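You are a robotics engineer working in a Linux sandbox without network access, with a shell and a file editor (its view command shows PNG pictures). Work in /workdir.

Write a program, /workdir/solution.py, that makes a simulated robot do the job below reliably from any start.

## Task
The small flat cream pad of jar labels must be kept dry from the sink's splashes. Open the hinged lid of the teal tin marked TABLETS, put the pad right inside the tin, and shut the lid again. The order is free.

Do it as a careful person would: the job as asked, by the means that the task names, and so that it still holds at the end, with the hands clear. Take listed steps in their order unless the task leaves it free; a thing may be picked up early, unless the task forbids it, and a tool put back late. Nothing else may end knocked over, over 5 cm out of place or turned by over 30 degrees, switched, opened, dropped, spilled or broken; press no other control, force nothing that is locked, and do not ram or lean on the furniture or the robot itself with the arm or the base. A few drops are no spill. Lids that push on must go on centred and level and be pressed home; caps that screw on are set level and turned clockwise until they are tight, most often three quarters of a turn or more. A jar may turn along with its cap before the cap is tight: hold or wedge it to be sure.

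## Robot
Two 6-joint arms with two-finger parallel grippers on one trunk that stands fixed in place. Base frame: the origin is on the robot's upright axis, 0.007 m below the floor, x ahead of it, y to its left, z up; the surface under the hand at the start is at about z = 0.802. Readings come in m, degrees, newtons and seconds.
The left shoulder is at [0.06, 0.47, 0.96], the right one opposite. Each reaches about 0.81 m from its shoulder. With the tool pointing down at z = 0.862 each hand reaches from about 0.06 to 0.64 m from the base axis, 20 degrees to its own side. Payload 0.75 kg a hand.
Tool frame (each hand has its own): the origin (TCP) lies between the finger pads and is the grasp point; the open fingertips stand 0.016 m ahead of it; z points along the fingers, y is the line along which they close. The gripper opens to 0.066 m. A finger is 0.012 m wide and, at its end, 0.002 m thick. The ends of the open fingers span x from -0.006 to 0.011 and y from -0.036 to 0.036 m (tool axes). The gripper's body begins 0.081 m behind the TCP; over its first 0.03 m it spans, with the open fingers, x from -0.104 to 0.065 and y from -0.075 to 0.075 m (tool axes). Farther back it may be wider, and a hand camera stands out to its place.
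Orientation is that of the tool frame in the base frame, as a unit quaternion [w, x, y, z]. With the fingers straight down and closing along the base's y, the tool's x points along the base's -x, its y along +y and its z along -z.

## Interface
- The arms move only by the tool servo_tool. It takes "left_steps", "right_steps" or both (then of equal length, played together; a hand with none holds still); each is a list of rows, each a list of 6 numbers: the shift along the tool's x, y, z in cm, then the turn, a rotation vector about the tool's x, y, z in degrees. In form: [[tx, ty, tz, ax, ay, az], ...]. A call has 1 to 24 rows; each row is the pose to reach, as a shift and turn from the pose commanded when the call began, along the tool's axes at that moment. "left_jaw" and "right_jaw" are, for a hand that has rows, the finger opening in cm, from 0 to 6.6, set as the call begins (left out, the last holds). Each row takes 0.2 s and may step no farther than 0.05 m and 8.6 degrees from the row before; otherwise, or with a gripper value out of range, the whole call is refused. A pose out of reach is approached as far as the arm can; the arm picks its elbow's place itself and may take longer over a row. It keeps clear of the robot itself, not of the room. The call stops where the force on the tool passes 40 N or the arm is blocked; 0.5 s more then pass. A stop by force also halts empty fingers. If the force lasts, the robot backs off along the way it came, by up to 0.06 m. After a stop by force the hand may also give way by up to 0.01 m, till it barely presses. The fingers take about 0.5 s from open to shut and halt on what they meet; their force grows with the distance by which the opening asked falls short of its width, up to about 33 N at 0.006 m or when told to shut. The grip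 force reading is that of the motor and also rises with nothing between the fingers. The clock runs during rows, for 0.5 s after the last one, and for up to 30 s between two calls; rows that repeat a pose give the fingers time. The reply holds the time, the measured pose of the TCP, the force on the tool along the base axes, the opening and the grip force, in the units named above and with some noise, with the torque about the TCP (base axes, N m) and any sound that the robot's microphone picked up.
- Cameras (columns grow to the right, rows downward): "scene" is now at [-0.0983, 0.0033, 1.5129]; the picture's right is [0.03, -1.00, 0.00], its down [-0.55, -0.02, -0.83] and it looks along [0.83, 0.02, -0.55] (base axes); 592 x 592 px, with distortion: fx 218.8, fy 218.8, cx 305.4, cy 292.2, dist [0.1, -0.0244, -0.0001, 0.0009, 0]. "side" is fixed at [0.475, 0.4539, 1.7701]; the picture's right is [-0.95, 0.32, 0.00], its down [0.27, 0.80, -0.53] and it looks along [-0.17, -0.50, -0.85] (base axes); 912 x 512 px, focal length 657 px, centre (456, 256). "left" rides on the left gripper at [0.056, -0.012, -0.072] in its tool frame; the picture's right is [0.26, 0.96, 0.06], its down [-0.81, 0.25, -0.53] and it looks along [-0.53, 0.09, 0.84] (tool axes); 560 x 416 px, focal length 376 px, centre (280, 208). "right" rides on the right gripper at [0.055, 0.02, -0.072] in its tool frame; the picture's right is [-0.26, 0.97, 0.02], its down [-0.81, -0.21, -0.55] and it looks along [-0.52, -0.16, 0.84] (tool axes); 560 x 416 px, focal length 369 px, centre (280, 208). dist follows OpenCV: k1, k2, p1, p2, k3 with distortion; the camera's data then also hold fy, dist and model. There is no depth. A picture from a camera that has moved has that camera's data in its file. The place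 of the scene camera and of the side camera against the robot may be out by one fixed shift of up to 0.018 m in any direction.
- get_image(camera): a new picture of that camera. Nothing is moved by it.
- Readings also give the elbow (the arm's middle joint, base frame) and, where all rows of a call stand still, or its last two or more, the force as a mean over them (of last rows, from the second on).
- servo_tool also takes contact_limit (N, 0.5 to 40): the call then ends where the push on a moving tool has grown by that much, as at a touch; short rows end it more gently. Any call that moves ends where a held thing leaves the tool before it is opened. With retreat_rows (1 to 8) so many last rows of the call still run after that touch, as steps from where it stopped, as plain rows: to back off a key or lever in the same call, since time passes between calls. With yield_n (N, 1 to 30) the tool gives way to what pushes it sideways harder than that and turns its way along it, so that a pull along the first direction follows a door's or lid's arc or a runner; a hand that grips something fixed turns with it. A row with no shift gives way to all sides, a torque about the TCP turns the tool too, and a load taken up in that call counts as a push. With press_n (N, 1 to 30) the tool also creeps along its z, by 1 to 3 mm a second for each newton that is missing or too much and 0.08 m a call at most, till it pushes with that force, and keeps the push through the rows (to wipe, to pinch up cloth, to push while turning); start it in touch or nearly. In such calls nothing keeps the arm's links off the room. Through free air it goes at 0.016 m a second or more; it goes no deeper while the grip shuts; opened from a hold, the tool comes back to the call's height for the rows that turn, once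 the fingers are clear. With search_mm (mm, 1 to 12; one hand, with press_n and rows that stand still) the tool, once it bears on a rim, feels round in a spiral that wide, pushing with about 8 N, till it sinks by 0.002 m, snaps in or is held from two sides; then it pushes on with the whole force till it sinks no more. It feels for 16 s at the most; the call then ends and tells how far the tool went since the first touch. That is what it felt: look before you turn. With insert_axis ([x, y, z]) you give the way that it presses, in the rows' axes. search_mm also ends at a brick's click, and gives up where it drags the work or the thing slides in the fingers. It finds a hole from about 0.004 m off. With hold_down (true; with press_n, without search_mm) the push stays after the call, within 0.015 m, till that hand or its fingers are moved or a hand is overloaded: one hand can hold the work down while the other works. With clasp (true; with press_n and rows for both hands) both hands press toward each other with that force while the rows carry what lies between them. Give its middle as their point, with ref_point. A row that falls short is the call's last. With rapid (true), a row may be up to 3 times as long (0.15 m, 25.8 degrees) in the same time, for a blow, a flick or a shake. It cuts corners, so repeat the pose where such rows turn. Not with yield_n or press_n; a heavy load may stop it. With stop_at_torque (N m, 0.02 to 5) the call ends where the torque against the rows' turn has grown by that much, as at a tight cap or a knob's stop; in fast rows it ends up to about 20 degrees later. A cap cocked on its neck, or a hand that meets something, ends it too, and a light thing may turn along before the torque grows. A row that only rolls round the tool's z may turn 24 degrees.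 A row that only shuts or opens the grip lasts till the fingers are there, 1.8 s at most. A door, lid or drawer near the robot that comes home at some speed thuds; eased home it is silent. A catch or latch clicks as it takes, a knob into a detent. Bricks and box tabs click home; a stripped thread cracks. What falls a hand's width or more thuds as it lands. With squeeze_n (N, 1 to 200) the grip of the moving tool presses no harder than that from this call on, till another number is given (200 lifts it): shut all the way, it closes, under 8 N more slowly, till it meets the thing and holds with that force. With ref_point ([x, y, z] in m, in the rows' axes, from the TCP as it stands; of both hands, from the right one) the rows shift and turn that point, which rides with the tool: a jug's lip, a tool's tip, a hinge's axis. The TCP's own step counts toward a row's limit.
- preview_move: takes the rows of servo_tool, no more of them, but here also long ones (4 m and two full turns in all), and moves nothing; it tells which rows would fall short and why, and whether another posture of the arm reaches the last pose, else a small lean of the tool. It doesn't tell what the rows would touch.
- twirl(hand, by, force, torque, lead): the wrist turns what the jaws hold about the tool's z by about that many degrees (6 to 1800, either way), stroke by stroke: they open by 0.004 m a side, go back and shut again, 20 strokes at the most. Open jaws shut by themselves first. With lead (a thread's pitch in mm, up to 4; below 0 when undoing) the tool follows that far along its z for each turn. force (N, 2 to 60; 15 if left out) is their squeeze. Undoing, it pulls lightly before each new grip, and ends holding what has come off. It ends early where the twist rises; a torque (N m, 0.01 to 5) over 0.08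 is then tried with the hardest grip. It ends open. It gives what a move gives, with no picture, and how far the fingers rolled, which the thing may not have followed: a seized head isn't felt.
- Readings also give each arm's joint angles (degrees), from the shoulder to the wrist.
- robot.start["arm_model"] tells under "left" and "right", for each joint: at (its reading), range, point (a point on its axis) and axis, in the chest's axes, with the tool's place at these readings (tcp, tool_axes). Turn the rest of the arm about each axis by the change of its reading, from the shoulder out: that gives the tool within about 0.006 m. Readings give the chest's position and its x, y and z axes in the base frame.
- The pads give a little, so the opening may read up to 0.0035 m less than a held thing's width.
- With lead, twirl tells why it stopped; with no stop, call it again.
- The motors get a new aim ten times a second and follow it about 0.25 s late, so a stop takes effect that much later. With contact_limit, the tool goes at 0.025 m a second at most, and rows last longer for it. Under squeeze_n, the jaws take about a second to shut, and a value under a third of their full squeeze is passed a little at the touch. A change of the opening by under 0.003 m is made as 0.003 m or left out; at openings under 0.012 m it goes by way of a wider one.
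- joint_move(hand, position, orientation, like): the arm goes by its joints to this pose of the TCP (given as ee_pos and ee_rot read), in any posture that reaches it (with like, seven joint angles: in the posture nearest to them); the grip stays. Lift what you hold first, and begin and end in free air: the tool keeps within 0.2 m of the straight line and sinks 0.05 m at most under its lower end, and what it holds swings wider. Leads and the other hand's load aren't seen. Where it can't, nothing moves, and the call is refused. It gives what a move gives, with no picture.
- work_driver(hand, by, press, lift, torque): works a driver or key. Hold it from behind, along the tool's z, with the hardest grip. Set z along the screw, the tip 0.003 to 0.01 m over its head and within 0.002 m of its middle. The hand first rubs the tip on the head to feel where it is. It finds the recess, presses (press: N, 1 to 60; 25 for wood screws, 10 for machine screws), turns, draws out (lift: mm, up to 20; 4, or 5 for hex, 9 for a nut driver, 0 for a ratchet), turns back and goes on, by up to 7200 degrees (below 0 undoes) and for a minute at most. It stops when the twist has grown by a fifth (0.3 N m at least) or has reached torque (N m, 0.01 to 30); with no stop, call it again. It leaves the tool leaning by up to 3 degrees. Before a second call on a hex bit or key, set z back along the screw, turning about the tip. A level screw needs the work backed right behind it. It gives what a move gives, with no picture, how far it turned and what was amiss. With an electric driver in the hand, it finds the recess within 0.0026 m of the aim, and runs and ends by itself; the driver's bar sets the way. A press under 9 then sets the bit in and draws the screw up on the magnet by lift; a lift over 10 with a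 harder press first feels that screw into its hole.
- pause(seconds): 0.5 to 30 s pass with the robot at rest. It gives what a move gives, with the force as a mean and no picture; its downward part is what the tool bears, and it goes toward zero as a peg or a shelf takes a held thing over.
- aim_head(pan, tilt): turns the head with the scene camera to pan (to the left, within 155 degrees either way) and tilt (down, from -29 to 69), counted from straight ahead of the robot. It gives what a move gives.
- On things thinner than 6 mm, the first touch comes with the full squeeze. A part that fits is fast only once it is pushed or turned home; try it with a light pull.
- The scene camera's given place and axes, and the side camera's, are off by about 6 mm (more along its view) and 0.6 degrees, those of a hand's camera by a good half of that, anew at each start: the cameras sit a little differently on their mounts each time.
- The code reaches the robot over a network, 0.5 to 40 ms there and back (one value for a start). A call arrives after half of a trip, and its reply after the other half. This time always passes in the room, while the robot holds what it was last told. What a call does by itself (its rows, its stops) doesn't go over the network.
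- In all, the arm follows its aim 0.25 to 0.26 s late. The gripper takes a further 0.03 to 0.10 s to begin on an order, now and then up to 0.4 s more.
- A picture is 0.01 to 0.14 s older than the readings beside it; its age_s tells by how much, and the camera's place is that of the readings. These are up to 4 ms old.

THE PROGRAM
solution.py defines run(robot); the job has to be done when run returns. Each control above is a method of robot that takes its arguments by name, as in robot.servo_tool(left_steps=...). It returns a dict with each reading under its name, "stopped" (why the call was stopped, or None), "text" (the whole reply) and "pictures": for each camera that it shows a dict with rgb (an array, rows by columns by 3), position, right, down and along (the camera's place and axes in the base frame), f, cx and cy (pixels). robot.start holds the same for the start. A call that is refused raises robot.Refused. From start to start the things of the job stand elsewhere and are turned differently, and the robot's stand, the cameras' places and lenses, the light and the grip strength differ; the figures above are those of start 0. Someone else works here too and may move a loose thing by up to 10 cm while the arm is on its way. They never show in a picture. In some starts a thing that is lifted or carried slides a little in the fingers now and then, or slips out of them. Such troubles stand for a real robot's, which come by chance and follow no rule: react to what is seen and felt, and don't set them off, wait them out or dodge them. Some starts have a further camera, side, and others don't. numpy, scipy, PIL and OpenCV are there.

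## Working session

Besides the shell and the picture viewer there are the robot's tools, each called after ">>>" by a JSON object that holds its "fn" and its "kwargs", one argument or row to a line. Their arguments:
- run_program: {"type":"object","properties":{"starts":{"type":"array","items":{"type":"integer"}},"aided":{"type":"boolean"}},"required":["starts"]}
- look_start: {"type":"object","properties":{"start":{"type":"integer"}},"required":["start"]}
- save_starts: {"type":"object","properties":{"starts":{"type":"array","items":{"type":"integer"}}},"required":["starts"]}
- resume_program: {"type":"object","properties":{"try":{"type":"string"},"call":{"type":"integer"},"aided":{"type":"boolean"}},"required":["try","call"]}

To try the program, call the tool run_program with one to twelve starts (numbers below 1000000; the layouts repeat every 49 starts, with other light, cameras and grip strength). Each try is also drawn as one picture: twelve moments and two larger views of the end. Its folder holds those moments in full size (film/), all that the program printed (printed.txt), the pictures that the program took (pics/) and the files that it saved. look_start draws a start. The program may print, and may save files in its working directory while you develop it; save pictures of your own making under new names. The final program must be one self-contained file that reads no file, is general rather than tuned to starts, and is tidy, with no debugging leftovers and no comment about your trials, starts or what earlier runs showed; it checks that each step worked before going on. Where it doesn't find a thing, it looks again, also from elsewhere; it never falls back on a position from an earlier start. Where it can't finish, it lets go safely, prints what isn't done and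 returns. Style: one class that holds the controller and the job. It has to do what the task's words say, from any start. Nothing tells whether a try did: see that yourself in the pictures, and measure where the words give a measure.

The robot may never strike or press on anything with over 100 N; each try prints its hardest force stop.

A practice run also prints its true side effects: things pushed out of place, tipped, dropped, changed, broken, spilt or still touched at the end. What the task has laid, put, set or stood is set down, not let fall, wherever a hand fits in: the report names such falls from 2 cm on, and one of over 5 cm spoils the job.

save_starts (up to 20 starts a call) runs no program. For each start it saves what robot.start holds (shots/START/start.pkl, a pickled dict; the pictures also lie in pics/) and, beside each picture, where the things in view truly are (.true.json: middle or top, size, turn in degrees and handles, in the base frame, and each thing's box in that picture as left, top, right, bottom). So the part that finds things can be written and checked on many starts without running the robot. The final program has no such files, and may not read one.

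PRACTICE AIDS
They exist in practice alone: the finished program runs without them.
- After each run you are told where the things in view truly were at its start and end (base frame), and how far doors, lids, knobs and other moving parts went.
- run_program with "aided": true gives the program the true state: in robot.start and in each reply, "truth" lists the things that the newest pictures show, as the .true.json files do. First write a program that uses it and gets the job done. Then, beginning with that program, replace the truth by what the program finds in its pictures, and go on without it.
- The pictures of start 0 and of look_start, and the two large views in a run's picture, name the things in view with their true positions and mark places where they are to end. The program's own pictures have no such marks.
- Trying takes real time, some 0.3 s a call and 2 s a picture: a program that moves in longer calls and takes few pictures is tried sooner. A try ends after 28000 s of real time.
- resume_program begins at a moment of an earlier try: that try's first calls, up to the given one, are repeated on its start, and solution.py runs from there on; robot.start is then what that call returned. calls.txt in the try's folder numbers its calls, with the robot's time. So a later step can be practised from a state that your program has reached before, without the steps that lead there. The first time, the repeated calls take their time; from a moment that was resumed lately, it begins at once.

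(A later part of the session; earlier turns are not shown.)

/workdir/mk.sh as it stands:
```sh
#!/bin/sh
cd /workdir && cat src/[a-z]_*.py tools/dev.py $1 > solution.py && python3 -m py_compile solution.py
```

```bash
cd /workdir && cat src/d_plan.py src/e_lid.py
```

```text
    # ---------------------------------------------------------------- planning

    def room(self):
        """The counter, the sink, the space left to the tap, the fryer, its two handles and the trunk."""
        return [block(self.frame("fryer"), *bounds) for bounds in ROOM] + [block(np.eye(4), *TRUNK)]

    def loose_pad(self):
        """The pad, unless it is in the tin."""
        return [] if self.pad_inside else [block(self.frame("pad"), PAD_CORNERS.min(0), PAD_CORNERS.max(0))]

    def tin_body(self):
        return [block(self.frame("tin"), BODY_CORNERS.min(0), BODY_CORNERS.max(0))]

    def tin_walls(self):
        x, y = TIN_DEPTH / 2, TIN_WIDTH / 2
        return [block(self.frame("tin") @ turn(2, angle), low, (x, y, TIN_HEIGHT))
                for angle in (0, np.pi) for low in ((x - TIN_WALL, -y, 0), (-x, y - TIN_WALL, 0))]

    def tin_lid(self, angle):
        """The lid and its tab at an angle."""
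        return [block(self.lid_frame(angle), part.min(0), part.max(0)) for part in (LID_CORNERS, TAB_CORNERS)]

    def tin(self):
        return self.tin_body() + self.tin_lid(self.x[LID])

    def open_tin(self):
        return self.tin_walls() + self.tin_lid(self.x[LID])

    def space(self, hand, q, jaw, boxes, other=None):
        """How far an arm keeps from the room, the given boxes and the other arm."""
        balls = arm_balls(hand, q, jaw)
        others = arm_balls(OTHER[hand], home(OTHER[hand]) if other is None else other, JAW_OPEN)
        return np.minimum(clearance(balls, self.room() + boxes), apart(balls, others) - 0.015)

    def margin(self, hand, q, jaw, boxes, other=None, wanted=0.01):
        """What the worst of some poses (trials by poses) lacks of the wanted space or of the joints' range."""
        margin = 0.1 * ease(q).min(1) - 0.1 * (np.abs(np.diff(q, axis=1)) > np.pi / 2).any((1, 2))
        usable = margin > 0
        space = self.space(hand, q[usable], jaw, boxes, other)
        lack = np.minimum(space - wanted, 0) + 3 * np.clip(space - 0.002, -0.005, 0)
        margin[usable] = np.minimum(margin[usable] - 0.008, 0) + lack.min(1) + 0.2 * lack.mean(1)
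        margin[~usable] -= 0.07
        return margin

    @staticmethod
    def comfort(q):
        """A small bonus for a bent elbow and wrist, where the arm is stiffer and feels better."""
        return 0.005 * (np.minimum(q[..., 2] - 75 * DEG, 0) + 2 * np.minimum(q[..., 4] - 30 * DEG, 0)).min(1)

    def best(self, rate, low, high, count=1500, enough=np.inf):
        """The best rating in a range of parameters, and those parameters, by differential evolution."""
        trials = self.random.uniform(low, high, (count, len(low)))
        scores = np.concatenate([rate(batch) for batch in np.array_split(trials, count // 100)])
        for size in np.linspace(count / 30 + 20, 20, 7 * len(low)).astype(int):
            order = np.argsort(-scores)[:size]
            trials, scores = trials[order], scores[order]
            if scores[0] > enough or scores[0] - scores[-1] < 1e-4:
                break
            leader, a, b = (trials[self.random.integers(top, size=size)] for top in (size // 6, size, size))
            step = self.random.uniform(0.4, 0.9, (size, 1)) * (leader - trials + a - b)
            children = (trials + step * (self.random.random(step.shape) < 0.85)).clip(low, high)
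            rated = rate(children)
            trials, scores = np.where((rated > scores)[:, None], children, trials), np.maximum(rated, scores)
        return scores.max(), trials[scores.argmax()]

    def choose(self, plan, task):
        """The hand that has the better plan for a task, and that plan; a hand that is out already is preferred."""
        plans = {hand: plan(hand) for hand in HANDS}
        hand = max(HANDS, key=lambda hand: plans[hand][0] - 0.0015 * self.parked(hand))
        self.note(task, hand, [round(1e3 * float(p[0])) for p in plans.values()], plans[hand][1:])  # DEV
        if plans[hand][0] < FEASIBLE:
            raise Trouble(f"no hand can {task}")
        return hand, *plans[hand][1:]

    def parked(self, hand):
        return np.abs(self.joints(hand) - home(hand)).max() < 8 * DEG

    def park(self, hand):
        if not self.parked(hand):
            self.travel(hand, home(hand), 0.035)

    def route(self, hand, start, goal, wanted):
        """A short joint path that keeps clear of everything, by the wanted space where its ends allow it."""
        def space(q):
            return self.space(hand, q, self.jaw(hand), self.tin() + self.loose_pad(), self.joints(OTHER[hand]))

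        def paths(p):
            path = start + (goal - start) * np.c_[0 * p[:, 0], p[:, :2], 0 * p[:, 0] + 1][..., None]
            path[:, 1:3, :3] += p[:, 2:].reshape(-1, 2, 3)
            path[:, 1:3] = path[:, 1:3].clip(JOINT_LOW, JOINT_HIGH)
            return path

        def poses(path):
            return np.concatenate([np.linspace(path[:, i], path[:, i + 1], count, False, axis=1)
                                   for i, count in enumerate((7, 14, 7))], 1)

        def rate(p):
            q = poses(paths(p))
            tips = forward(hand, q)[..., :3, 3]
            way = np.linalg.norm(tips[:, :, None] - forward(hand, ends)[:, :3, 3], axis=-1)
            lack = (space(q) - np.minimum((at_ends + 0.2 * way).min(-1), wanted)).clip(None, 0)
            detour = np.linalg.norm(np.diff(tips, axis=1), axis=-1).sum(1) - way[:, 0, 1]
            return lack.min(1) + lack.mean(1) - 0.02 * detour

        ends = np.array([start, goal])
        at_ends, p = space(ends), np.r_[0.25, 0.75, np.zeros(6)]
        if rate(p[None])[0] < -0.003:
            p = self.best(rate, [0, 0.7] + [-0.4] * 6, [0.3, 1] + [0.4] * 6, 120, -0.003)[1]
        path = paths(p[None])
        if space(poses(path)).min() < min(0.004, at_ends.min() - 0.003):
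            raise Trouble(f"the {hand} arm found no free way")
        return path[0, 1:]

    def travel(self, hand, goal, wanted=0.025):
        """Take an arm through free air to joint angles."""
        if not self.drive({hand: self.route(hand, self.joints(hand), goal, wanted)}):
            raise Trouble(f"the {hand} arm was stopped on its way")

    def viewpoint(self, hand, thing, near):
        """Joint angles near the given ones at which the hand's camera sees all of a thing."""
        corners = np.vstack(self.parts(thing, None, self.x)[:2])
        middle = (corners.min(0) + corners.max(0)) / 2
        reach = 0.16 + np.linalg.norm(corners - middle, axis=1).max()
        screens = self.room()[3:] + self.open_tin()
        centre = self.frame(thing) if thing == "pad" else shift(*middle)

        def joints(p):
            eyes = centre @ pointing(*p.T[:3]) @ shift(z=-reach * p[:, 3]) @ turn(0, -10 * DEG)
            return inverse(hand, eyes @ np.linalg.inv(self.bracket[hand]))[:, None], eyes[:, None, :3, 3]

        def rate(p):
            q, eyes = joints(p)
            score = self.margin(hand, q, JAW_OPEN, self.tin(), self.joints(OTHER[hand]), 0.05)
            if thing == "pad":
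                rays = np.linspace(corners, eyes, 30, axis=2)
                score -= 0.05 * (clearance((rays, 0.003), screens) < 0).mean(1)
            elif self.front_votes < 1:
                score += 0.03 * np.abs(np.cos(p[:, 0] - placing(self.frame("tin"))[2]) * np.sin(p[:, 1]))
            return score - 0.004 * np.linalg.norm(q[:, 0] - near, axis=1) - 0.01 * p[:, 3]

        steep = (0, 0.7) if thing == "pad" else (0.4, 1.05)
        p = self.best(rate, [-np.pi, steep[0], -np.pi, 1], [np.pi, steep[1], np.pi, 1.6], 600)[1]
        return joints(p[None])[0][0, 0].clip(JOINT_LOW, JOINT_HIGH)

    # ---------------------------------------------------------------- moving the tin

    def mark_tin(self):
        """Remember where on the counter the tin stood before it was first touched."""
        if self.tin_place is None:
            self.tin_place = np.linalg.inv(self.frame("fryer")) @ self.frame("tin")

    def way(self, goal):
        """Frames of the tin on its way to a goal, by the spot where it has room to turn."""
        counter = self.frame("fryer")
        (x0, y0, first), (x1, y1, last) = placing(np.linalg.inv(counter) @ self.frame("tin")), placing(goal)
        last = first + (last - first + np.pi) % (2 * np.pi) - np.pi
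        x, y = TURNING_SPOT if abs(last - first) > 12 * DEG else (x0, y0)
        stops = np.array([(x0, y0, first), (x, y0, first), (x, y, first), (x, y, last), (x, y1, last), (x1, y1, last)])
        done = np.r_[0, np.linalg.norm(np.diff(stops, axis=0) * [1, 1, 0.1], axis=1).cumsum()]
        x, y, yaw = (np.interp(np.linspace(0, done[-1], int(done[-1] / 0.02) + 3), done, c) for c in stops.T)
        return counter @ shift(x, y) @ turn(2, yaw)

    @staticmethod
    def clamping(hand, tin, p):
        """Tools whose lower finger touches a wall of the tin, its outward normal, and the tip's distance from it."""
        face, along, heading, tilt, flip = columns(p)
        depth, width = np.where(face % 2, TIN_WIDTH, TIN_DEPTH), np.where(face % 2, TIN_DEPTH, TIN_WIDTH)
        wall = (tin @ turn(2, (face + 1 - SIDE[hand]) * np.pi / 2)
                @ shift(depth / 2, SIDE[hand] * along * width, CLAMP_HEIGHT))
        tip = (pointing(SIDE[hand] * heading - placing(wall)[2], tilt, flip * np.pi / 2)
               @ shift(*-FINGER[0].mean(0) * [1, 0, 1]))
        x, _, z = columns(carry(tip, mirrored(FINGER_BALLS[:42, :3], -flip)))
        nearest = np.where(z < TIN_HEIGHT + LID_THICKNESS - CLAMP_HEIGHT, x, 1).min(-1)
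        return wall @ shift(-nearest) @ tip @ shift(y=flip * JAW_OPEN / 2), wall[..., :3, 0], -nearest

    def plan_drag(self, goal):
        """A rating, each hand's way to touch the tin, and the share of the way that they can go so."""
        tins = self.way(goal)
        faces = [face for face in range(4) if (tins[0] @ turn(2, face * np.pi / 2))[1, 0] > 0.2]
        p = np.array([[(*spot, *pose) for pose in product(np.linspace(-1.9, -0.7, 7), CLAMP_TILTS, (-1, 1))]
                      for spot in product(faces, (-0.35, -0.27, 0.27, 0.35))])
        scores = {}
        for hand in HANDS:
            tools, _, overhang = self.clamping(hand, tins[:16], p[:, :, None])
            q = inverse(hand, np.stack([tools, tools @ shift(z=-0.04)], -3)).reshape(-1, 2, 6)
            margins = (self.margin(hand, q, JAW_OPEN, self.loose_pad()) + self.comfort(q)).reshape(overhang.shape)
            margins += np.minimum(0.007 - overhang, 0) - 0.009 * (p[..., 3:4] > GRIPPING_TILT)
            scores[hand] = np.minimum.accumulate(margins, -1)
        stops = np.arange(len(tins[:16]))
        total = sum(score.max(1) for score in scores.values()) - (stops < 2)
        spot, stop = np.unravel_index((total + 0.0008 * stops + 0.003 * (stops == len(tins) - 1)).argmax(), total.shape)
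        return (total[spot, stop], {hand: p[spot, scores[hand][spot, :, stop].argmax()] for hand in HANDS},
                stop / (len(tins) - 1))

    def drag(self, goal):
        """Slide the tin between the fingertips of both hands towards a goal, as far as they reach."""
        def standing_off(hand, back):
            return self.clamping(hand, self.frame("tin"), plans[hand])[0] @ shift(z=-back)

        def squeezing(hand, tins):
            tools, outward, _ = self.clamping(hand, tins, plans[hand])
            path = inverse(hand, shift(*(self.tool(hand) - tools[0])[:2, 3]) @ tools)
            return [q + deflection(q, FINGERTIP * UP, -CLAMP_FORCE * normal) for q, normal in zip(path, outward)]

        score, plans, share = self.plan_drag(goal)
        self.note('drag', round(1e3 * score), round(share, 2), plans)  # DEV
        if score < FEASIBLE:
            raise Trouble("the hands can't take the tin between them")
        for hand in sorted(HANDS, key=self.parked):
            self.inspect(hand, "tin", inverse(hand, standing_off(hand, 0)))
            self.travel(hand, inverse(hand, standing_off(hand, 0.04)))
        for hand in HANDS:
            self.look(hand, "tin")
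            self.settle(hand, standing_off(hand, 0.006), 0.002)
        self.mark_tin()
        tins = self.way(goal)
        tins = tins[:1 + round(share * (len(tins) - 1))]
        for stretch in (tins[:1], tins[:1], tins):
            self.drive({hand: squeezing(hand, stretch) for hand in HANDS}, 0.008, free=False)
            self.probe('dragged', {hand: self.clamping(hand, stretch[-1], plans[hand])[0] for hand in HANDS})  # DEV
        misses = sum(distance(self.clamping(hand, tins, plans[hand])[0], self.tool(hand))[0] for hand in HANDS)
        self.suppose("tin", tins[misses.argmin()])
        self.touched_tin(self.x[LID])
        self.loosen(PLACE["tin"], [0.016, 0.012, 0])
        self.withdraw({hand: self.tool(hand) @ shift(z=-0.04) for hand in HANDS})
        self.inspect("left", "tin")
        if share > 0.8:
            self.overlook()

    def move_tin(self, goal, way=0.027, angle=16 * DEG):
        """Bring the tin to within a way and an angle of a frame on the counter."""
        def there():
            moved, turned = distance(self.frame("tin"), self.frame("fryer") @ goal)
            return moved < way and turned < angle

        if not there():
            self.lower_lid()
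            self.repeat(lambda: self.drag(goal), there, "the tin can't be moved", 7)

    # ---------------------------------------------------------------- the catch

    @staticmethod
    def lever(p):
        """Tools with the lower fingertip's foremost corner at the origin, and how far they rise under the tab."""
        flip, heading, slope, roll, across = columns(p)
        flip = np.copysign(1, flip)
        tool = pointing(np.pi + heading, np.pi / 2 - slope, flip * np.pi / 2 + roll)
        pad = carry(tool, mirrored(FINGER_PAD + [0, JAW_OPEN / 2, 0], -flip))
        corner = lowest(pad, 0)
        x, y, z = columns(pad - corner[..., None, :])
        covered = (x < TAB_OVERHANG - 0.003) & (np.abs(y + across[..., None]) < TAB_WIDTH / 2)
        return shift(y=across) @ shift(*columns(-corner)) @ tool, np.where(covered, z, -0.01).max(-1)

    def prying(self, p):
        """Tools whose lower finger lies under the tab, with its tip just off the front wall."""
        tool, rise = self.lever(p)
        return self.frame("tin") @ shift(TIN_DEPTH / 2 + 0.003, 0, HINGE[2] + 0.001 - rise) @ tool

    def plan_pry(self, hand):
        def rate(p):
            tool = self.prying(p)
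            low = shift(z=-0.006) @ tool
            q = inverse(hand, np.stack([self.beside(low, 0.035, 0), low, shift(z=0.025) @ tool], 1))
            rubbing = clearance(arm_balls(hand, q[:, 1], JAW_OPEN), self.tin_body())
            return (self.margin(hand, q, JAW_OPEN, self.loose_pad()) + self.comfort(q)
                    + 3 * np.minimum(rubbing - 0.002, 0) + 0.03 * (np.abs(tool[:, 2, 1]) - 1)
                    - 0.2 * np.abs(p[:, 4]) - 0.001 * p[:, 1] ** 2)

        return self.best(rate, [-1, -1.25, 0, -0.5, -0.01], [1, 1.25, 0.7, 0.5, 0.01], 800)

    def holding(self, p):
        """Tools with one fingertip on the lid by the hinge and the other finger behind the tin."""
        across, heading, tilt, roll, jaw = columns(p)
        tool = pointing(heading, tilt, roll)
        ahead = np.copysign(1, tool[..., 0, 1] + tool[..., 2, 1])
        finger = carry(shift(y=jaw / 2), FINGER_BALLS[:, :3])
        front, rear = (carry(tool, mirrored(finger, side)) for side in (ahead, -ahead))
        foot, hook = lowest(front), lowest(rear)
        edge = np.where(rear[..., 2] < foot[..., 2:] + 0.001, rear[..., 0], -0.1).max(-1)
        corner = np.stack([edge, (foot + hook)[..., 1] / 2, foot[..., 2]], -1)
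        return (self.lid_frame(0) @ shift(0.001, across, LID_THICKNESS) @ shift(*columns(-corner)) @ tool,
                foot - corner, hook - corner)

    def plan_hold(self, hand, other):
        def rate(p):
            tool, foot, hook = self.holding(p)
            q = inverse(hand, np.stack([tool, self.beside(tool, -0.014, 0.004), self.beside(tool, -0.014, 0.035)], 1))
            fit = (np.abs(foot[:, 0] - 0.011) + np.abs(hook[:, 2] + 0.011)
                   + 0.3 * np.abs(hook[:, 0]) + 0.1 * np.abs(hook[:, 1]))
            return (self.margin(hand, q, 0.03, self.loose_pad(), other) + 2 * self.comfort(q)
                    - 0.1 * np.abs(p[:, 0]) - fit)

        return self.best(rate, [-0.035, -2.4, 0, -np.pi, 0.012], [0.035, 2.4, 1.2, np.pi, 0.04])

    def beside(self, tool, ahead, up):
        """Tools shifted towards the tin's front and upward."""
        return shift(*self.frame("tin")[:3, :3] @ [ahead, 0, up]) @ tool

    def plan_release(self, hand):
        score, pry = self.plan_pry(hand)
        if score < -0.03:
            return score, pry, None
        holding, hold = self.plan_hold(OTHER[hand], inverse(hand, self.prying(pry)))
        return score + holding, pry, hold

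    def release_catch(self, push, press):
        """Lift the tab with one finger, while the other hand pushes the tin's hinge ahead and presses it down."""
        def prying(ahead, up):
            return self.beside(self.prying(pry), ahead, up)

        def holding(ahead, up):
            return self.beside(self.holding(hold)[0], ahead, up)

        hand, pry, hold = self.choose(self.plan_release, "release the catch")
        holder = OTHER[hand]
        self.park(hand)
        self.inspect(holder, "tin", inverse(holder, holding(0, 0)))
        self.travel(holder, inverse(holder, holding(-0.014, 0.035)))
        self.inspect(hand, "tin", inverse(hand, prying(0, 0)))
        self.travel(hand, inverse(hand, prying(0.035, -0.006)))
        self.look(hand, "tin")
        self.look(holder, "tin")
        self.mark_tin()
        self.grip(holder, hold[4])
        self.settle(holder, holding(-0.012, 0.004))
        self.line(holder, holding(0.001, 0.002), 0.005)
        self.line(holder, holding(0.002, -0.003), 0.005, free=False)
        force = push * self.frame("tin")[:3, 0] - press * UP
        for effort in (0.4, 0.7, 1, 1):
            q = self.joints(holder)
            self.drive({holder: [q + deflection(q, 0.012 * UP, effort * force)]}, 0.006, free=False, steady=holder)
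            self.probe(('hold', effort), {holder: holding(0, 0)})  # DEV
        self.suppose("tin", shift(*(self.tool(holder) - holding(0, 0))[:3, 3]) @ self.frame("tin"))
        self.look(hand, "tin")
        self.settle(hand, prying(0.001, -0.006))
        for up in (0.012, 0.02, 0.028, 0.036):
            done = self.line(hand, prying(0, up), 0.004, free=False)
            self.probe(('lift', up), {hand: prying(0, 0), holder: holding(0, 0)})  # DEV
            if not done or self.tool(hand)[2, 3] > prying(0, 0.009)[2, 3]:
                break
        self.withdraw({hand: prying(0, 0.018)})
        self.drive({holder: [self.joints(holder)]}, 0.01, free=False, steady=holder)
        self.withdraw({holder: holding(-0.014, 0.035)})
        self.withdraw({hand: prying(0.002, -0.005)})
        self.withdraw({hand: prying(0.035, -0.004)})
        self.touched_tin(5 * DEG)
        self.grip(holder, JAW_OPEN)
        self.park(holder)
        self.inspect(hand, "tin")

    def touched_tin(self, angle):
        """Allow for the tin having shifted, with its lid now at about this angle."""
        self.x[LID] = angle
        self.P = forgotten(self.P, LID, 8 * DEG)
        self.suppose("tin", self.frame("tin"))

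    # ---------------------------------------------------------------- the lid

    def widest(self):
        """How far to open the lid: past upright as far as the fryer lets it."""
        angles = np.linspace(90 * DEG, LID_OPEN, 9)
        points = carry(self.lid_frame(angles), grid((40, 65, 90, 113), range(-75, 76, 15), (5,), 0)[:, :3])
        return angles[clearance((points, 0), self.room()) > 0].max(initial=angles[0])

    def swinging(self, p, first, last):
        """Tools on the way in, at the lid as one finger swings it, and on the way out; and the lid's angles."""
        share = np.linspace(0, 1, 10)
        angle, sense = first + share * (last - first), np.sign(last - first)
        flip, reach, across, slack = columns(p[:, None, :4])
        flip = np.copysign(1, flip)
        deeper = np.clip((angle - first - 8 * DEG) / (18 * DEG), 0, 1) if sense > 0 else 1
        tip = (shift(reach + deeper * (reach.clip(0, 0.098) - reach),
                     across + deeper * (across.clip(-0.06, 0.06) - across))
               @ turn(1, angle) @ pointing(*columns(p[:, None, 4:7] + share[:, None] * p[:, None, 7:]))
               @ shift(*-FINGER[0].mean(0) * [1, 0, 1]))
        finger = carry(tip, mirrored(FINGER_BALLS[:, :3], flip))
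        rise = np.where(under_lid(finger) > -0.002, sense * finger[..., 2], 0).max(-1)
        face = 0 if sense > 0 else LID_THICKNESS
        tools = shift(z=face - sense * rise) @ tip @ shift(y=-flip * JAW_OPEN / 2)
        inside, away = shift(z=-sense * slack) @ tools[:, :1], shift(z=-sense * 0.015) @ tools[:, -1:]
        way_in = shift(*columns(-inside[..., :2, 2] * np.array([[0.035], [0.012]]))) @ inside
        angle = np.r_[[first] * 3, angle, last]
        return self.lid_frame(angle) @ np.concatenate([way_in, inside, tools, away], 1), angle

    def plan_swing(self, hand, first, last):
        def rate(p):
            tools, angle = self.swinging(p, first, last)
            q = inverse(hand, tools)
            angle[3:-1] += np.sign(last - first) * 6 * DEG
            boxes = self.tin_body() + self.tin_lid(angle) + self.loose_pad()
            wanted = np.r_[0.01, [0.004] * 3, [0.008] * 10]
            return (self.margin(hand, q, JAW_OPEN, boxes, wanted=wanted) + 0.5 * self.comfort(q)
                    + 2 * np.minimum(under_lid(p[:, 1:3]) - 0.008, 0)
                    + 0.05 * np.minimum(p[:, 1] - 0.098, 0) - 0.0005 * np.abs(p[:, 7:]).sum(1))

        return self.best(rate, [-1, 0.06, -0.07, 0.003, -np.pi, 0, -np.pi, -0.7, -0.7, -0.7],
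                         [1, 0.12, 0.07, 0.02, np.pi, 1.6, np.pi, 0.7, 0.7, 0.7], 2500)

    def swing(self, last):
        """Swing the lid to an angle with one finger."""
        def tools():
            return self.swinging(p[None], self.x[LID], last)[0][0]

        hand, p = self.choose(lambda hand: self.plan_swing(hand, self.x[LID], last), "swing the lid")
        self.park(OTHER[hand])
        self.inspect(hand, "tin", inverse(hand, tools()[0]))
        self.travel(hand, inverse(hand, tools()[0]))
        self.look(hand, "tin")
        self.mark_tin()
        self.settle(hand, tools()[1], 0.0015)
        self.drive({hand: inverse(hand, tools()[2:-2])}, 0.01, free=False)
        self.line(hand, tools()[-2], 0.004, free=False)
        self.probe('swung', {hand: tools()[-2]})  # DEV
        self.withdraw({hand: tools()[-1]})
        self.touched_tin(last)
        self.inspect(hand, "tin")

    def pressing(self, p, angle=0.0):
        """Tools whose shut fingertips stand on the lid."""
        reach, across, heading, tilt, roll = columns(p)
        return (self.lid_frame(angle) @ shift(reach, across, LID_THICKNESS) @ turn(1, angle)
                @ standing(pointing(heading, tilt, roll)))

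    def plan_press(self, hand):
        def rate(p):
            q = inverse(hand, shift(z=np.array([0, 0.04])) @ self.pressing(p)[:, None])
            return (self.margin(hand, q, 0, self.loose_pad()) + 2 * self.comfort(q)
                    + 0.1 * (p[:, 0] - 0.098) - 0.03 * np.abs(p[:, 1]) - 0.003 * p[:, 3] ** 2)

        return self.best(rate, [0.06, -0.06, -np.pi, 0, -np.pi], [0.098, 0.06, np.pi, 1.1, np.pi], 800)

    def press_home(self):
        """Press the lid down into its catch."""
        hand, p = self.choose(self.plan_press, "press the lid")
        self.park(OTHER[hand])
        if self.parked(hand):
            self.inspect(hand, "tin", inverse(hand, self.pressing(p)))
        self.travel(hand, inverse(hand, shift(z=0.04) @ self.pressing(p, self.x[LID])))
        self.look(hand, "tin")
        self.grip(hand, 0)
        self.settle(hand, shift(z=0.008) @ self.pressing(p, self.x[LID]), 0.002)
        q = inverse(hand, self.pressing(p))
        for force in range(5, 31, 5):
            done = self.drive({hand: [q + deflection(q, FINGERTIP * UP, -force * UP)]}, 0.004, free=False)
            clicked = "click" in self.reading["text"]
            self.probe(force, {hand: self.pressing(p)})  # DEV
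            if clicked or not done:
                break
        self.withdraw({hand: shift(z=0.04) @ self.pressing(p)})
        self.grip(hand, JAW_OPEN)
        self.touched_tin(DEG)
        self.inspect(hand, "tin")
        self.shut = self.x[LID] < (1.5 if clicked else 0.8) * DEG
```

```bash
cd /workdir && ls runs/075_start1027/pics | grep png | tr '\n' ' '; head -5 runs/075_start1027/calls.txt; cat tools/dev.py; cat tools/mont.py tools/tile.py tools/fs.py
```

```text
000_left.png 000_right.png 000_scene.png 000_side.png 005_scene.png 007_right.png 011_left.png 014_left.png 018_right.png 020_right.png 021_left.png 034_right.png 057_right.png 060_right.png 065_left.png 067_left.png 069_right.png 081_left.png 086_scene.png 088_left.png 092_right.png 094_right.png 095_left.png 106_right.png 124_right.png 126_scene.png 129_left.png 133_right.png 135_left.png 137_right.png 147_left.png 151_scene.png 155_left.png 158_right.png 160_left.png 162_right.png 173_left.png 177_scene.png 179_left.png 181_left.png 188_left.png 191_left.png 194_left.png 196_left.png 198_left.png 212_left.png 214_left.png 218_left.png 220_left.png 228_left.png 231_left.png 239_left.png 242_scene.png 245_left.png 248_right.png 250_left.png 253_right.png 262_left.png 266_scene.png 1 1.2 s servo_tool
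2 4.7 s servo_tool
3 5.7 s aim_head
4 5.7 s get_image
5 9.2 s servo_tool


import pickle, time
np.set_printoptions(precision=4, suppress=True, linewidth=170)
class Rec:
    def __init__(s, robot):
        if 'left' not in (robot.start.get('pictures') or {}): robot.start['pictures'] = {h: robot.get_image(camera=h)['pictures'][h] for h in HANDS}
        s.r = robot; s.start = robot.start; s.log = [robot.start]; s.Refused = robot.Refused; s.truth = {}; s.states = []; s.see(robot.start)
    def see(s, r):
        for t in (r.get('truth') or []):
            if isinstance(t, dict): s.truth[t['name']] = t
    def __getattr__(s, name):
        def f(**k):
            r = getattr(s.r, name)(**k); s.see(r); s.log.append(dict(r, _call=(name, k)))
            if r.get('stopped'): open('fits.txt', 'a').write(f"{len(s.log) - 1} STOP {r['stopped'][:70]} {r['left_force']} {r['right_force']}\n")
            for l in r.get('text', '').split('\n'):
                if 'sound' in l.lower() or 'heard' in l.lower(): open('fits.txt', 'a').write(f"{len(s.log) - 1} {l}\n")
            return r
        return f
    def tin(s):
        t = s.truth['tablets tin']; l = s.truth['tablets tin lid']
        return np.array([*t['centre'][:2], np.radians(t['yaw'] - 90), np.radians(l['now']), t['foot_top_z'][0]])
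    def pad(s):
        t = s.truth['pad of jar labels']; return np.array([*t['centre'][:2], np.radians(t['yaw'])])
def draw(job, d):
    thing, view, x, points, found, miss, clarity = d[:7]
    im = (255 * (view['rgb'][:, :, ::-1] / 255.) ** .7).astype('u1').copy(); k = 1; o = np.zeros(2)
    if view['camera'] == 'scene':
        k = 1 if thing == 'fryer' else 4; o = points.mean(0) - np.array([280, 208]) / k
        im = cv2.warpAffine(im, np.array([[k, 0, -k * o[0]], [0, k, -k * o[1]]]), (560, 416), flags=cv2.INTER_CUBIC)
    for X in job.parts(thing, view, x)[:3]:
        cv2.polylines(im, [cv2.convexHull(((job.project(view, x, X)[0].clip(-4000, 4000) - o) * k * 16).astype('i4'))], True, (0, 0, 255), 1, cv2.LINE_AA, 4)
    for q, m, c in zip((found - o) * k, miss, clarity):
        if c > 0: cv2.circle(im, tuple(q.round().astype(int)), 1, (0, 255, 0) if abs(m) < 1.6 else (255, 0, 255), -1)
    return im
def note(job, what, *a):
    n = len(job.robot.log) - 1
    if what == 'observe':
        thing, cam, share, x, shares = a; d = job.dbg.get(x.tobytes()); job.dbg = {}
        s = f'{n} {thing}/{cam} {shares}'
        if thing == 'fingers': s += ' mount %s' % np.round(x[MOUNT[cam]][:3] * 1000, 1)
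        else:
            s += ' at %.3f %.3f %.0f z0 %.3f lid %.1f' % (*x[PLACE[thing]][:2], x[PLACE[thing]][2] / DEG, x[COUNTER], x[LID] / DEG)
            if thing == 'pad': s += ' poise %s' % np.round(x[POISE] * [1000, 1 / DEG, 1 / DEG])
            if cam in HANDS and d:
                rel = lambda x: (np.linalg.inv(job.frame(thing, x)) @ job.view_tool(d[1], x))[:3, 3]
                s += ' rel %s' % np.round((rel(x) - rel(job.x)) * 1000)
        if d: s += ' S%.0f' % d[7]
        job.last = s; job.im = d and draw(job, d)
        if not hasattr(job, 'offline'):
            open('fits.txt', 'a').write(s + '\n')
            if d: cv2.imwrite(f'fit_{n:03d}_{thing}_{cam}.jpg', job.im)
    elif not hasattr(job, 'offline'): open('fits.txt', 'a').write(' '.join(map(str, (n, what, *a))) + '\n')
LabelsIntoTin.note = note
def probe(job, tag, goals):
    rec = job.robot; F = job.frame('tin')[:3, :3].T; I = lambda v: ','.join('%.0f' % a for a in v); s = ''
    for h, T in goals.items(): s += f" {h[0]} {I(F @ (job.tool(h) - T)[:3, 3] * 1000)} F {I(F @ job.reading[h + '_force'])} w {job.jaw(h) * 1000:.1f}"
    if rec.truth:
        rec.see(rec.r.get_image(camera='scene')); rec.log.append(dict(_call=('probe', 0))); t = rec.truth['tablets tin']
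        s += f" | tin {t['centre']} {t['yaw']} {t.get('tilt', '')} lid {rec.truth['tablets tin lid']['now']}"
    job.note(tag, s)
LabelsIntoTin.probe = probe
def keeping(f):
    def g(job, thing, view):
        if hasattr(job.robot, 'states'): job.robot.states.append(dict(n=len(job.robot.log) - 1, how=f.__name__, thing=thing, view=view, x=job.x.copy(), P=job.P.copy(), votes=job.front_votes, seen=set(job.seen), bracket=job.bracket, reading={k: v for k, v in job.reading.items() if k != 'pictures'}, truth=dict(job.robot.truth)))
        return f(job, thing, view)
    return g
LabelsIntoTin.locate = keeping(LabelsIntoTin.locate); LabelsIntoTin.refine = keeping(LabelsIntoTin.refine)
def run(robot):
    rec = Rec(robot); t0 = time.time(); c0 = time.process_time()
    try: LabelsIntoTin(rec).work()
    finally:
        pickle.dump(rec.states, open('states.pkl', 'wb')); pickle.dump(rec.log, open('log.pkl', 'wb')); open('fits.txt', 'a').write('%d calls %.0f s cpu %.0f\n' % (len(rec.log), time.time() - t0, time.process_time() - c0))
import pickle,sys,cv2,numpy as np
cam=sys.argv[1]; out=sys.argv[2]; ss=[int(x) for x in sys.argv[3:]]
ims=[]
for s in ss:
    d=pickle.load(open(f'shots/{s}/start.pkl','rb'))
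    im=d['pictures'][cam]['rgb'][:,:,::-1].copy()
    if cam=='scene':
        p=d['pictures'][cam]
        v=np.array([0.47,0.05,0.92])-p['position']
        u=p['cx']+p['f']*v@p['right']/(v@p['along']); w=p['cy']+p['f']*v@p['down']/(v@p['along'])
        u=int(u);w=int(w)
        im=cv2.resize(im[w-80:w+70,u-100:u+100],None,fx=2.4,fy=2.4,interpolation=cv2.INTER_CUBIC)
    else: im=cv2.resize(im,(480,int(480*im.shape[0]/im.shape[1])),interpolation=cv2.INTER_AREA)
    cv2.putText(im,str(s),(5,20),0,0.7,(0,255,255),2)
    ims.append(im)
while len(ims)%4: ims.append(ims[0]*0)
cv2.imwrite(out,np.vstack([np.hstack(ims[i:i+4]) for i in range(0,len(ims),4)]))
import sys,cv2,numpy as np
out,n,sc,g=sys.argv[1],int(sys.argv[2]),float(sys.argv[3]),float(sys.argv[4])
ims=[]
for f in sys.argv[5:]:
    im=cv2.imread(f); im=(255*(im/255.)**g).astype(np.uint8)
    k=min(560*sc/im.shape[1],416*sc/im.shape[0])
    im=cv2.resize(im,None,fx=k,fy=k,interpolation=cv2.INTER_CUBIC if k>1 else cv2.INTER_AREA)
    c=np.zeros((int(416*sc)+1,int(560*sc)+1,3),np.uint8); c[:im.shape[0],:im.shape[1]]=im
    cv2.putText(c,f.split('/')[-1][:-4],(3,14),0,0.5,(0,255,255),1); ims.append(c)
while len(ims)%n: ims.append(ims[0]*0)
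cv2.imwrite(out,np.vstack([np.hstack(ims[i:i+n]) for i in range(0,len(ims),n)]))
import sys,glob,cv2,numpy as np
# usage: fs.py cols scale run:pattern ...
n,scale=int(sys.argv[1]),float(sys.argv[2]); ims=[]
for a in sys.argv[3:]:
    run,pats=a.split(':')
    for p in pats.split(','):
        for f in sorted(glob.glob(f'/workdir/runs/{run}/'+(p if '/' in p else f'fit_{p}*'))):
            im=cv2.resize(cv2.imread(f),(int(560*scale),int(416*scale)),interpolation=cv2.INTER_AREA); cv2.putText(im,run[4:]+' '+f.split('/')[-1][:-4],(4,14),0,.45,(0,255,255),1); ims.append(im)
while len(ims)%n: ims.append(ims[0]*0)
cv2.imwrite('/workdir/v/a.png',np.vstack([np.hstack(ims[i:i+n]) for i in range(0,len(ims),n)]))
```

```bash
cd /workdir && P=runs/075_start1027/pics; python3 tools/tile.py v/a.png 3 0.8 0.7 $P/179_left.png $P/181_left.png $P/188_left.png $P/191_left.png $P/212_left.png $P/214_left.png $P/218_left.png $P/220_left.png $P/228_left.png; cat src/c_vision.py | head -0; ls runs | tail -30 | tr '\n' ' '
```

```text
072_start133 072_start137 072_start139 072_start143 072_start166 073_start143 074_start1012 074_start1013 074_start1014 074_start1015 074_start1016 074_start1017 074_start1018 074_start1019 074_start1020 074_start1021 074_start1022 074_start1023 075_start1024 075_start1025 075_start1026 075_start1027 075_start1028 075_start1029 075_start1030 075_start1031 075_start1032 075_start1033 075_start1034 075_start1035 
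```

View /workdir/v/a.png

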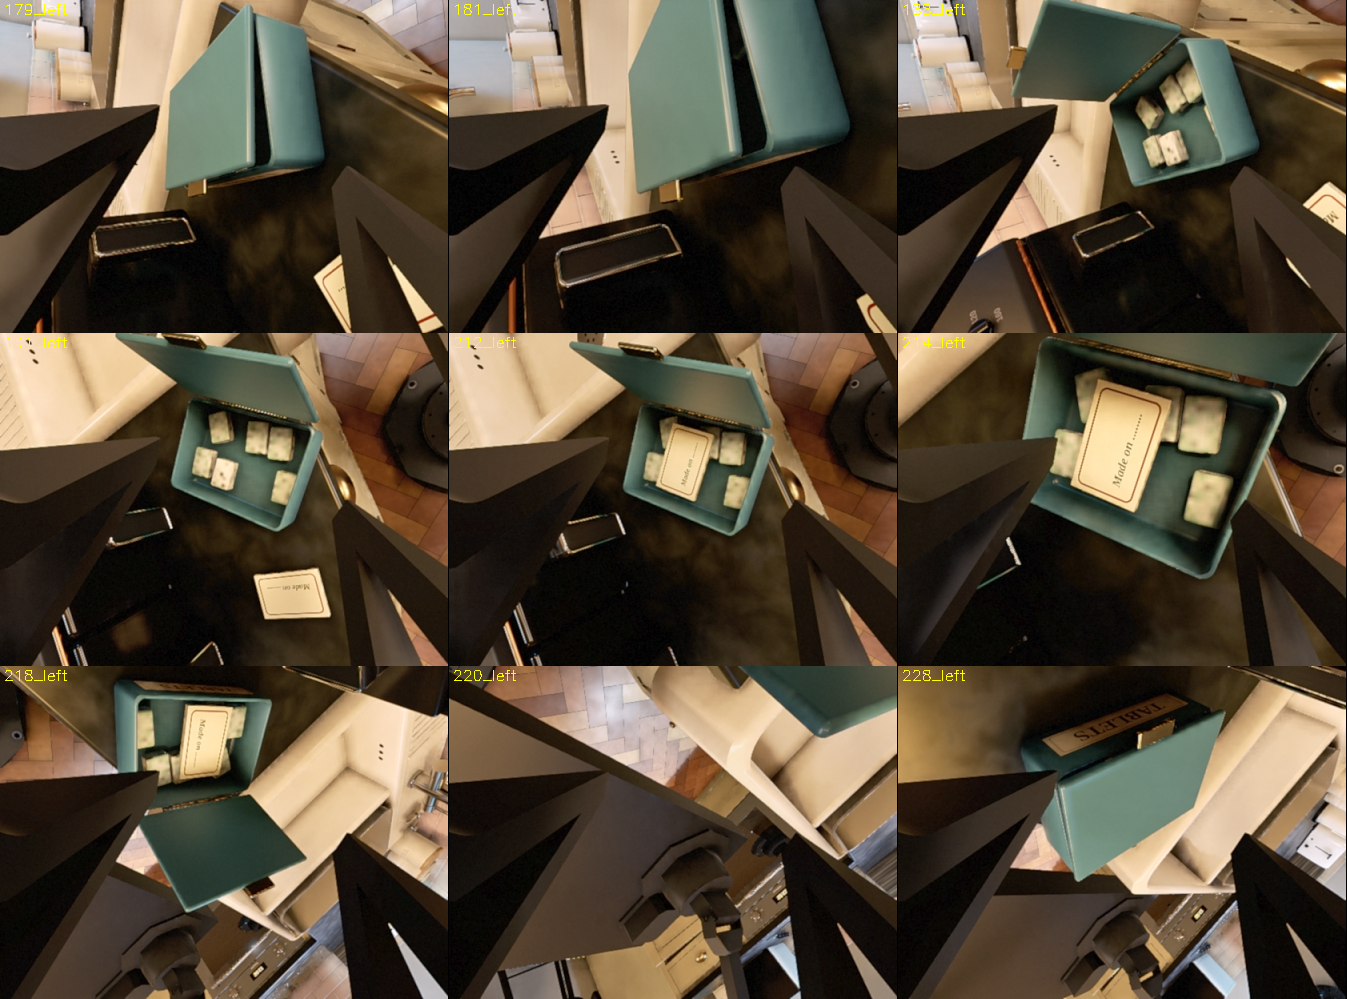

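```bash
cd /workdir && python3 -c "
import cv2,numpy as np
P='runs/075_start1027/pics/'
ims=[]
for f,(x,y,w) in (('188_left',(255,40,210)),('191_left',(205,55,210)),('212_left',(205,60,210)),('214_left',(130,0,370))):
    im=cv2.imread(P+f+'.png')[y:y+w,x:x+w]; im=(255*(im/255.)**.7).astype('u1'); ims.append(cv2.resize(im,(560,560),interpolation=cv2.INTER_CUBIC))
cv2.imwrite('v/a.png',np.vstack([np.hstack(ims[:2]),np.hstack(ims[2:])]))"; grep -il "tablet tipped\|tipped" runs/*/printed.txt | head; cat runs/075_start1027/calls.txt | sed -n 20,60p | tr '\n' ';'
```

```text
20 35.0 s servo_tool;21 35.7 s servo_tool;22 36.8 s servo_tool;23 37.7 s servo_tool;24 39.0 s servo_tool;25 40.4 s servo_tool;26 41.7 s servo_tool;27 42.6 s servo_tool;28 42.6 s get_image;29 44.1 s servo_tool;30 44.8 s servo_tool;31 45.5 s servo_tool;32 46.2 s servo_tool;33 47.7 s servo_tool;34 49.3 s servo_tool;35 50.5 s servo_tool;36 52.1 s servo_tool;37 53.0 s servo_tool;38 54.9 s servo_tool;39 56.2 s servo_tool;40 57.5 s servo_tool;41 59.2 s servo_tool;42 60.8 s servo_tool;43 66.1 s servo_tool;44 67.6 s servo_tool;45 70.5 s servo_tool;46 70.5 s get_image;47 74.3 s servo_tool;48 74.3 s get_image;49 75.8 s servo_tool;50 81.2 s servo_tool;51 82.3 s servo_tool;52 82.3 s get_image;53 84.8 s servo_tool;54 84.8 s get_image;55 86.2 s servo_tool;56 86.2 s get_image;57 87.6 s servo_tool;58 88.3 s servo_tool;59 89.0 s servo_tool;60 90.2 s servo_tool;
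```

View /workdir/v/a.png

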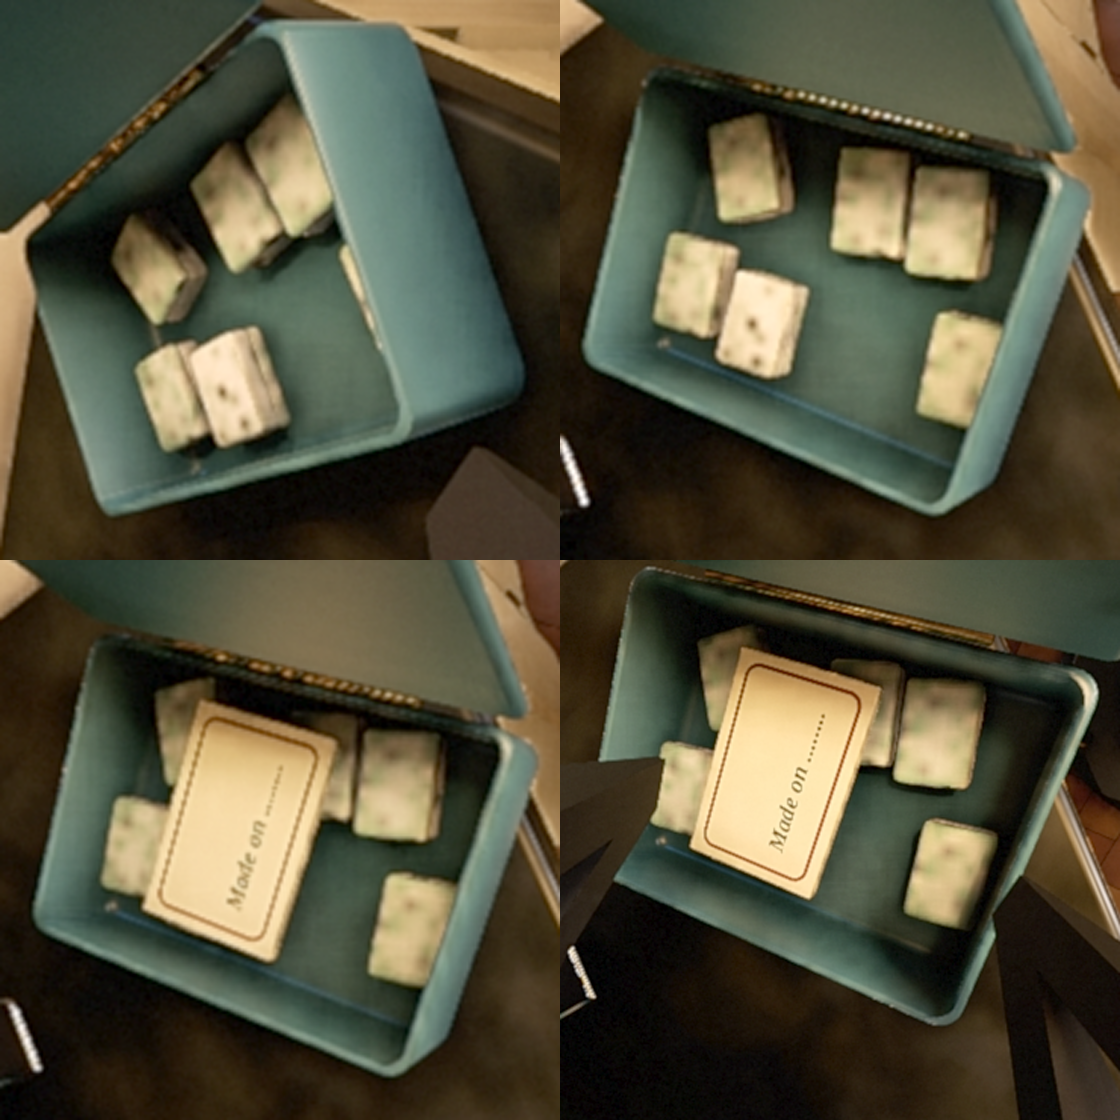

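```bash
cd /workdir && cat runs/075_start1027/calls.txt | sed -n 60,160p | awk '{printf "%s:%s%s ", $1,$2,($4=="get_image"?"I":"")}'; printf 'def run(robot):\n    print(robot.start["text"])\n' > solution.py
```

```text
60:90.2 61:90.9 62:96.2 63:97.7 64:99.4 65:100.8 66:100.8I 67:106.3 68:107.6 69:110.3 70:110.3I 71:115.5 72:115.5I 73:118.9 74:122.2 75:122.2I 76:123.6 77:123.7I 78:123.7I 79:125.2 80:126.5 81:127.6 82:128.5 83:129.4 84:131.0 85:132.1 86:134.0 87:134.0I 88:135.4 89:136.1 90:136.8 91:137.5 92:139.5 93:140.7 94:142.0 95:143.4 96:144.3 97:145.6 98:146.9 99:148.4 100:153.9 101:155.3 102:155.3I 103:158.7 104:158.7I 105:164.7 106:166.1 107:166.1I 108:167.6 109:170.3 110:170.3I 111:171.9 112:171.9I 113:173.4 114:173.4I 115:174.9 116:175.8 117:176.6 118:181.9 119:183.4 120:185.1 121:186.8 122:186.9I 123:192.6 124:193.7 125:196.6 126:196.7I 127:216.1 128:218.2 129:218.2I 130:219.8 131:222.8 132:222.8I 133:224.0 134:224.0I 135:225.5 136:225.5I 137:227.0 138:227.7 139:228.8 140:229.5 141:234.8 142:236.8 143:238.4 144:240.8 145:240.8I 146:246.6 147:248.4 148:251.8 149:251.8I 150:261.9 151:261.9I 152:263.8 153:263.8I 154:265.3 155:269.6 156:271.1 157:272.0 158:274.0 159:274.0I 160:281.6 
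```

>>> {"fn": "resume_program", "kwargs": {
  "try": "075_start1027",
  "call": 43
}}

```text
start 1027: the program ran to its end; ended at 66 s after 0 calls; force stops 0; side effects: tablet tipped; picture: runs/076_start1027/film.png
truly, at the start (base frame, m): tablets tin lid middle [0.452, -0.089, 0.956], turned to -0.0 degrees (shut 0.0, open 100.0); pad of jar labels middle [0.423, 0.13, 0.906], turned -8.0 degrees; tablets tin middle [0.451, -0.089, 0.928], turned 55.0 degrees; right fryer dial middle [0.599, -0.013, 1.15], turned to 0.0 degrees (shut 0.0, open 240.0); right fryer drawer middle [0.641, -0.013, 0.979], slid to 0.0 (shut 0.0, open 0.2); left fryer dial middle [0.6, 0.162, 1.15], turned to 0.0 degrees (shut 0.0, open 240.0)
truly, at the end (base frame, m): tablets tin lid middle [0.426, -0.07, 0.956], turned to -0.0 degrees (shut 0.0, open 100.0); pad of jar labels middle [0.423, 0.13, 0.906], turned -8.0 degrees; tablets tin middle [0.425, -0.069, 0.928], turned 62.0 degrees; right fryer drawer middle [0.641, -0.013, 0.979], slid to 0.0 (shut 0.0, open 0.2); right fryer dial middle [0.599, -0.013, 1.15], turned to 0.0 degrees (shut 0.0, open 240.0); left fryer drawer middle [0.642, 0.162, 0.979], slid to 0.0 (shut 0.0, open 0.2); air fryer middle [0.735, 0.074, 1.055], turned -90.0 degrees; left fryer dial middle [0.6, 0.162, 1.15], turned to 0.0 degrees (shut 0.0, open 240.0)
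truly, parts that move: tablets tin lid turns from 0 (shut) to 100 (open) degrees: -0 at the start, -0 to 0.1 on the way, -0 at the end; right fryer dial turns from 0 (shut) to 240 (open) degrees: 0 at the start, 0 to 0 on the way, 0 at the end; right fryer drawer slides from 0 (shut) to 200 (open) mm: 0 at the start, 0 to 0 on the way, 0 at the end; left fryer dial turns from 0 (shut) to 240 (open) degrees: 0 at the start, 0 to 0 on the way, 0 at the end; left fryer drawer slides from 0 (shut) to 200 (open) mm: 0 at the start, 0 to 0 on the way, 0 at the end
time_s: 66.1
left_ee_pos: [0.3193, 0.3862, 1.1462]
left_ee_rot: [0.079, 0.206, 0.973, -0.067]
left_force: [11.3, -4.5, 9.1]
left_torque: [-0.2, -0.37, -0.03]
left_gripper_width: 0.0659
left_grasp_force: 0.1
left_joint angles: [12.3, -20.6, 0.0, 95.1, 7.6, 96.2, -10.2]
left_elbow: [0.012, 0.4811, 1.2621]
right_ee_pos: [0.5289, -0.1353, 0.982]
right_ee_rot: [0.075, 0.029, 0.856, 0.511]
right_force: [-17.0, -4.8, -0.8]
right_torque: [-0.01, -0.15, -0.36]
right_gripper_width: 0.0659
right_grasp_force: 0.1
right_joint angles: [20.2, 27.7, 0.0, 86.4, 72.3, 53.1, -16.9]
right_elbow: [0.2401, -0.404, 1.1978]
left joints allow a turn about the tool's z of: [160.0, -180.0]
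chest position: [-0.0002, -0.0, 0.9598]
chest axes: [[1.0, 0.0, 0.0], [0.0, 1.0, 0.0], [0.0, 0.0, 1.0]]
head pan, tilt: [5.0, 44.9]
```

```bash
cd /workdir && ./mk.sh && cat tools/pr.sh tools/ev.sh; cat tools/summ2.py
```

```text
#!/bin/sh
# probes of runs with a prefix
for d in /workdir/runs/$1*; do echo "== ${d##*/}"; grep -vE "^[0-9]+ (tin|pad|fingers|fryer)/" $d/fits.txt | grep -E "${2:-.}" | sed -e 's/(array.*//' -e 's/stopped in row//' -e 's/; the comm.*//' -e "s/[()',]\+ */ /g" -e 's/  */ /g' | cut -c1-130; done
#!/bin/sh
# short events of runs with a prefix
for d in /workdir/runs/$1*; do echo "== ${d##*/}"; grep -E "TROUBLE|STOP|relay|release|put the|lay |calls|heard" $d/fits.txt | sed -e 's/(array.*//' -e 's/stopped in row//' -e 's/; the comm.*//' -e 's/| tin.*//' | cut -c1-110 | tr '\n' ';'; echo; done
import pickle,json,glob,os,sys
import numpy as np
for s in sorted(int(x) for x in os.listdir('shots')):
    d=pickle.load(open(f'shots/{s}/start.pkl','rb'))
    th={}
    for f in glob.glob(f'shots/{s}/pics/*.true.json'):
        for t in json.load(open(f))['things']:
            th[t['name']]=t
    t=th['tablets tin'];l=th['tablets tin lid'];p=th.get('pad of jar labels')
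    h=np.array(l['handles'][0])-l['pivot']
    fr=[th[k]['handles'][0][:2] for k in th if 'fryer drawer' in k]
    print(s,'side' in d['pictures'],'tin',t['centre'],'front %4.0f'%np.degrees(np.arctan2(h[1],h[0])),'lid',l['now'],'pad',p and (p['centre'][:2],p['yaw']),fr, set(th)-{'tablets tin','tablets tin lid','pad of jar labels','left fryer dial','right fryer dial','left fryer drawer','right fryer drawer','washing-up bowl','dishwasher tablet','air fryer','tap spout'} or '')
```

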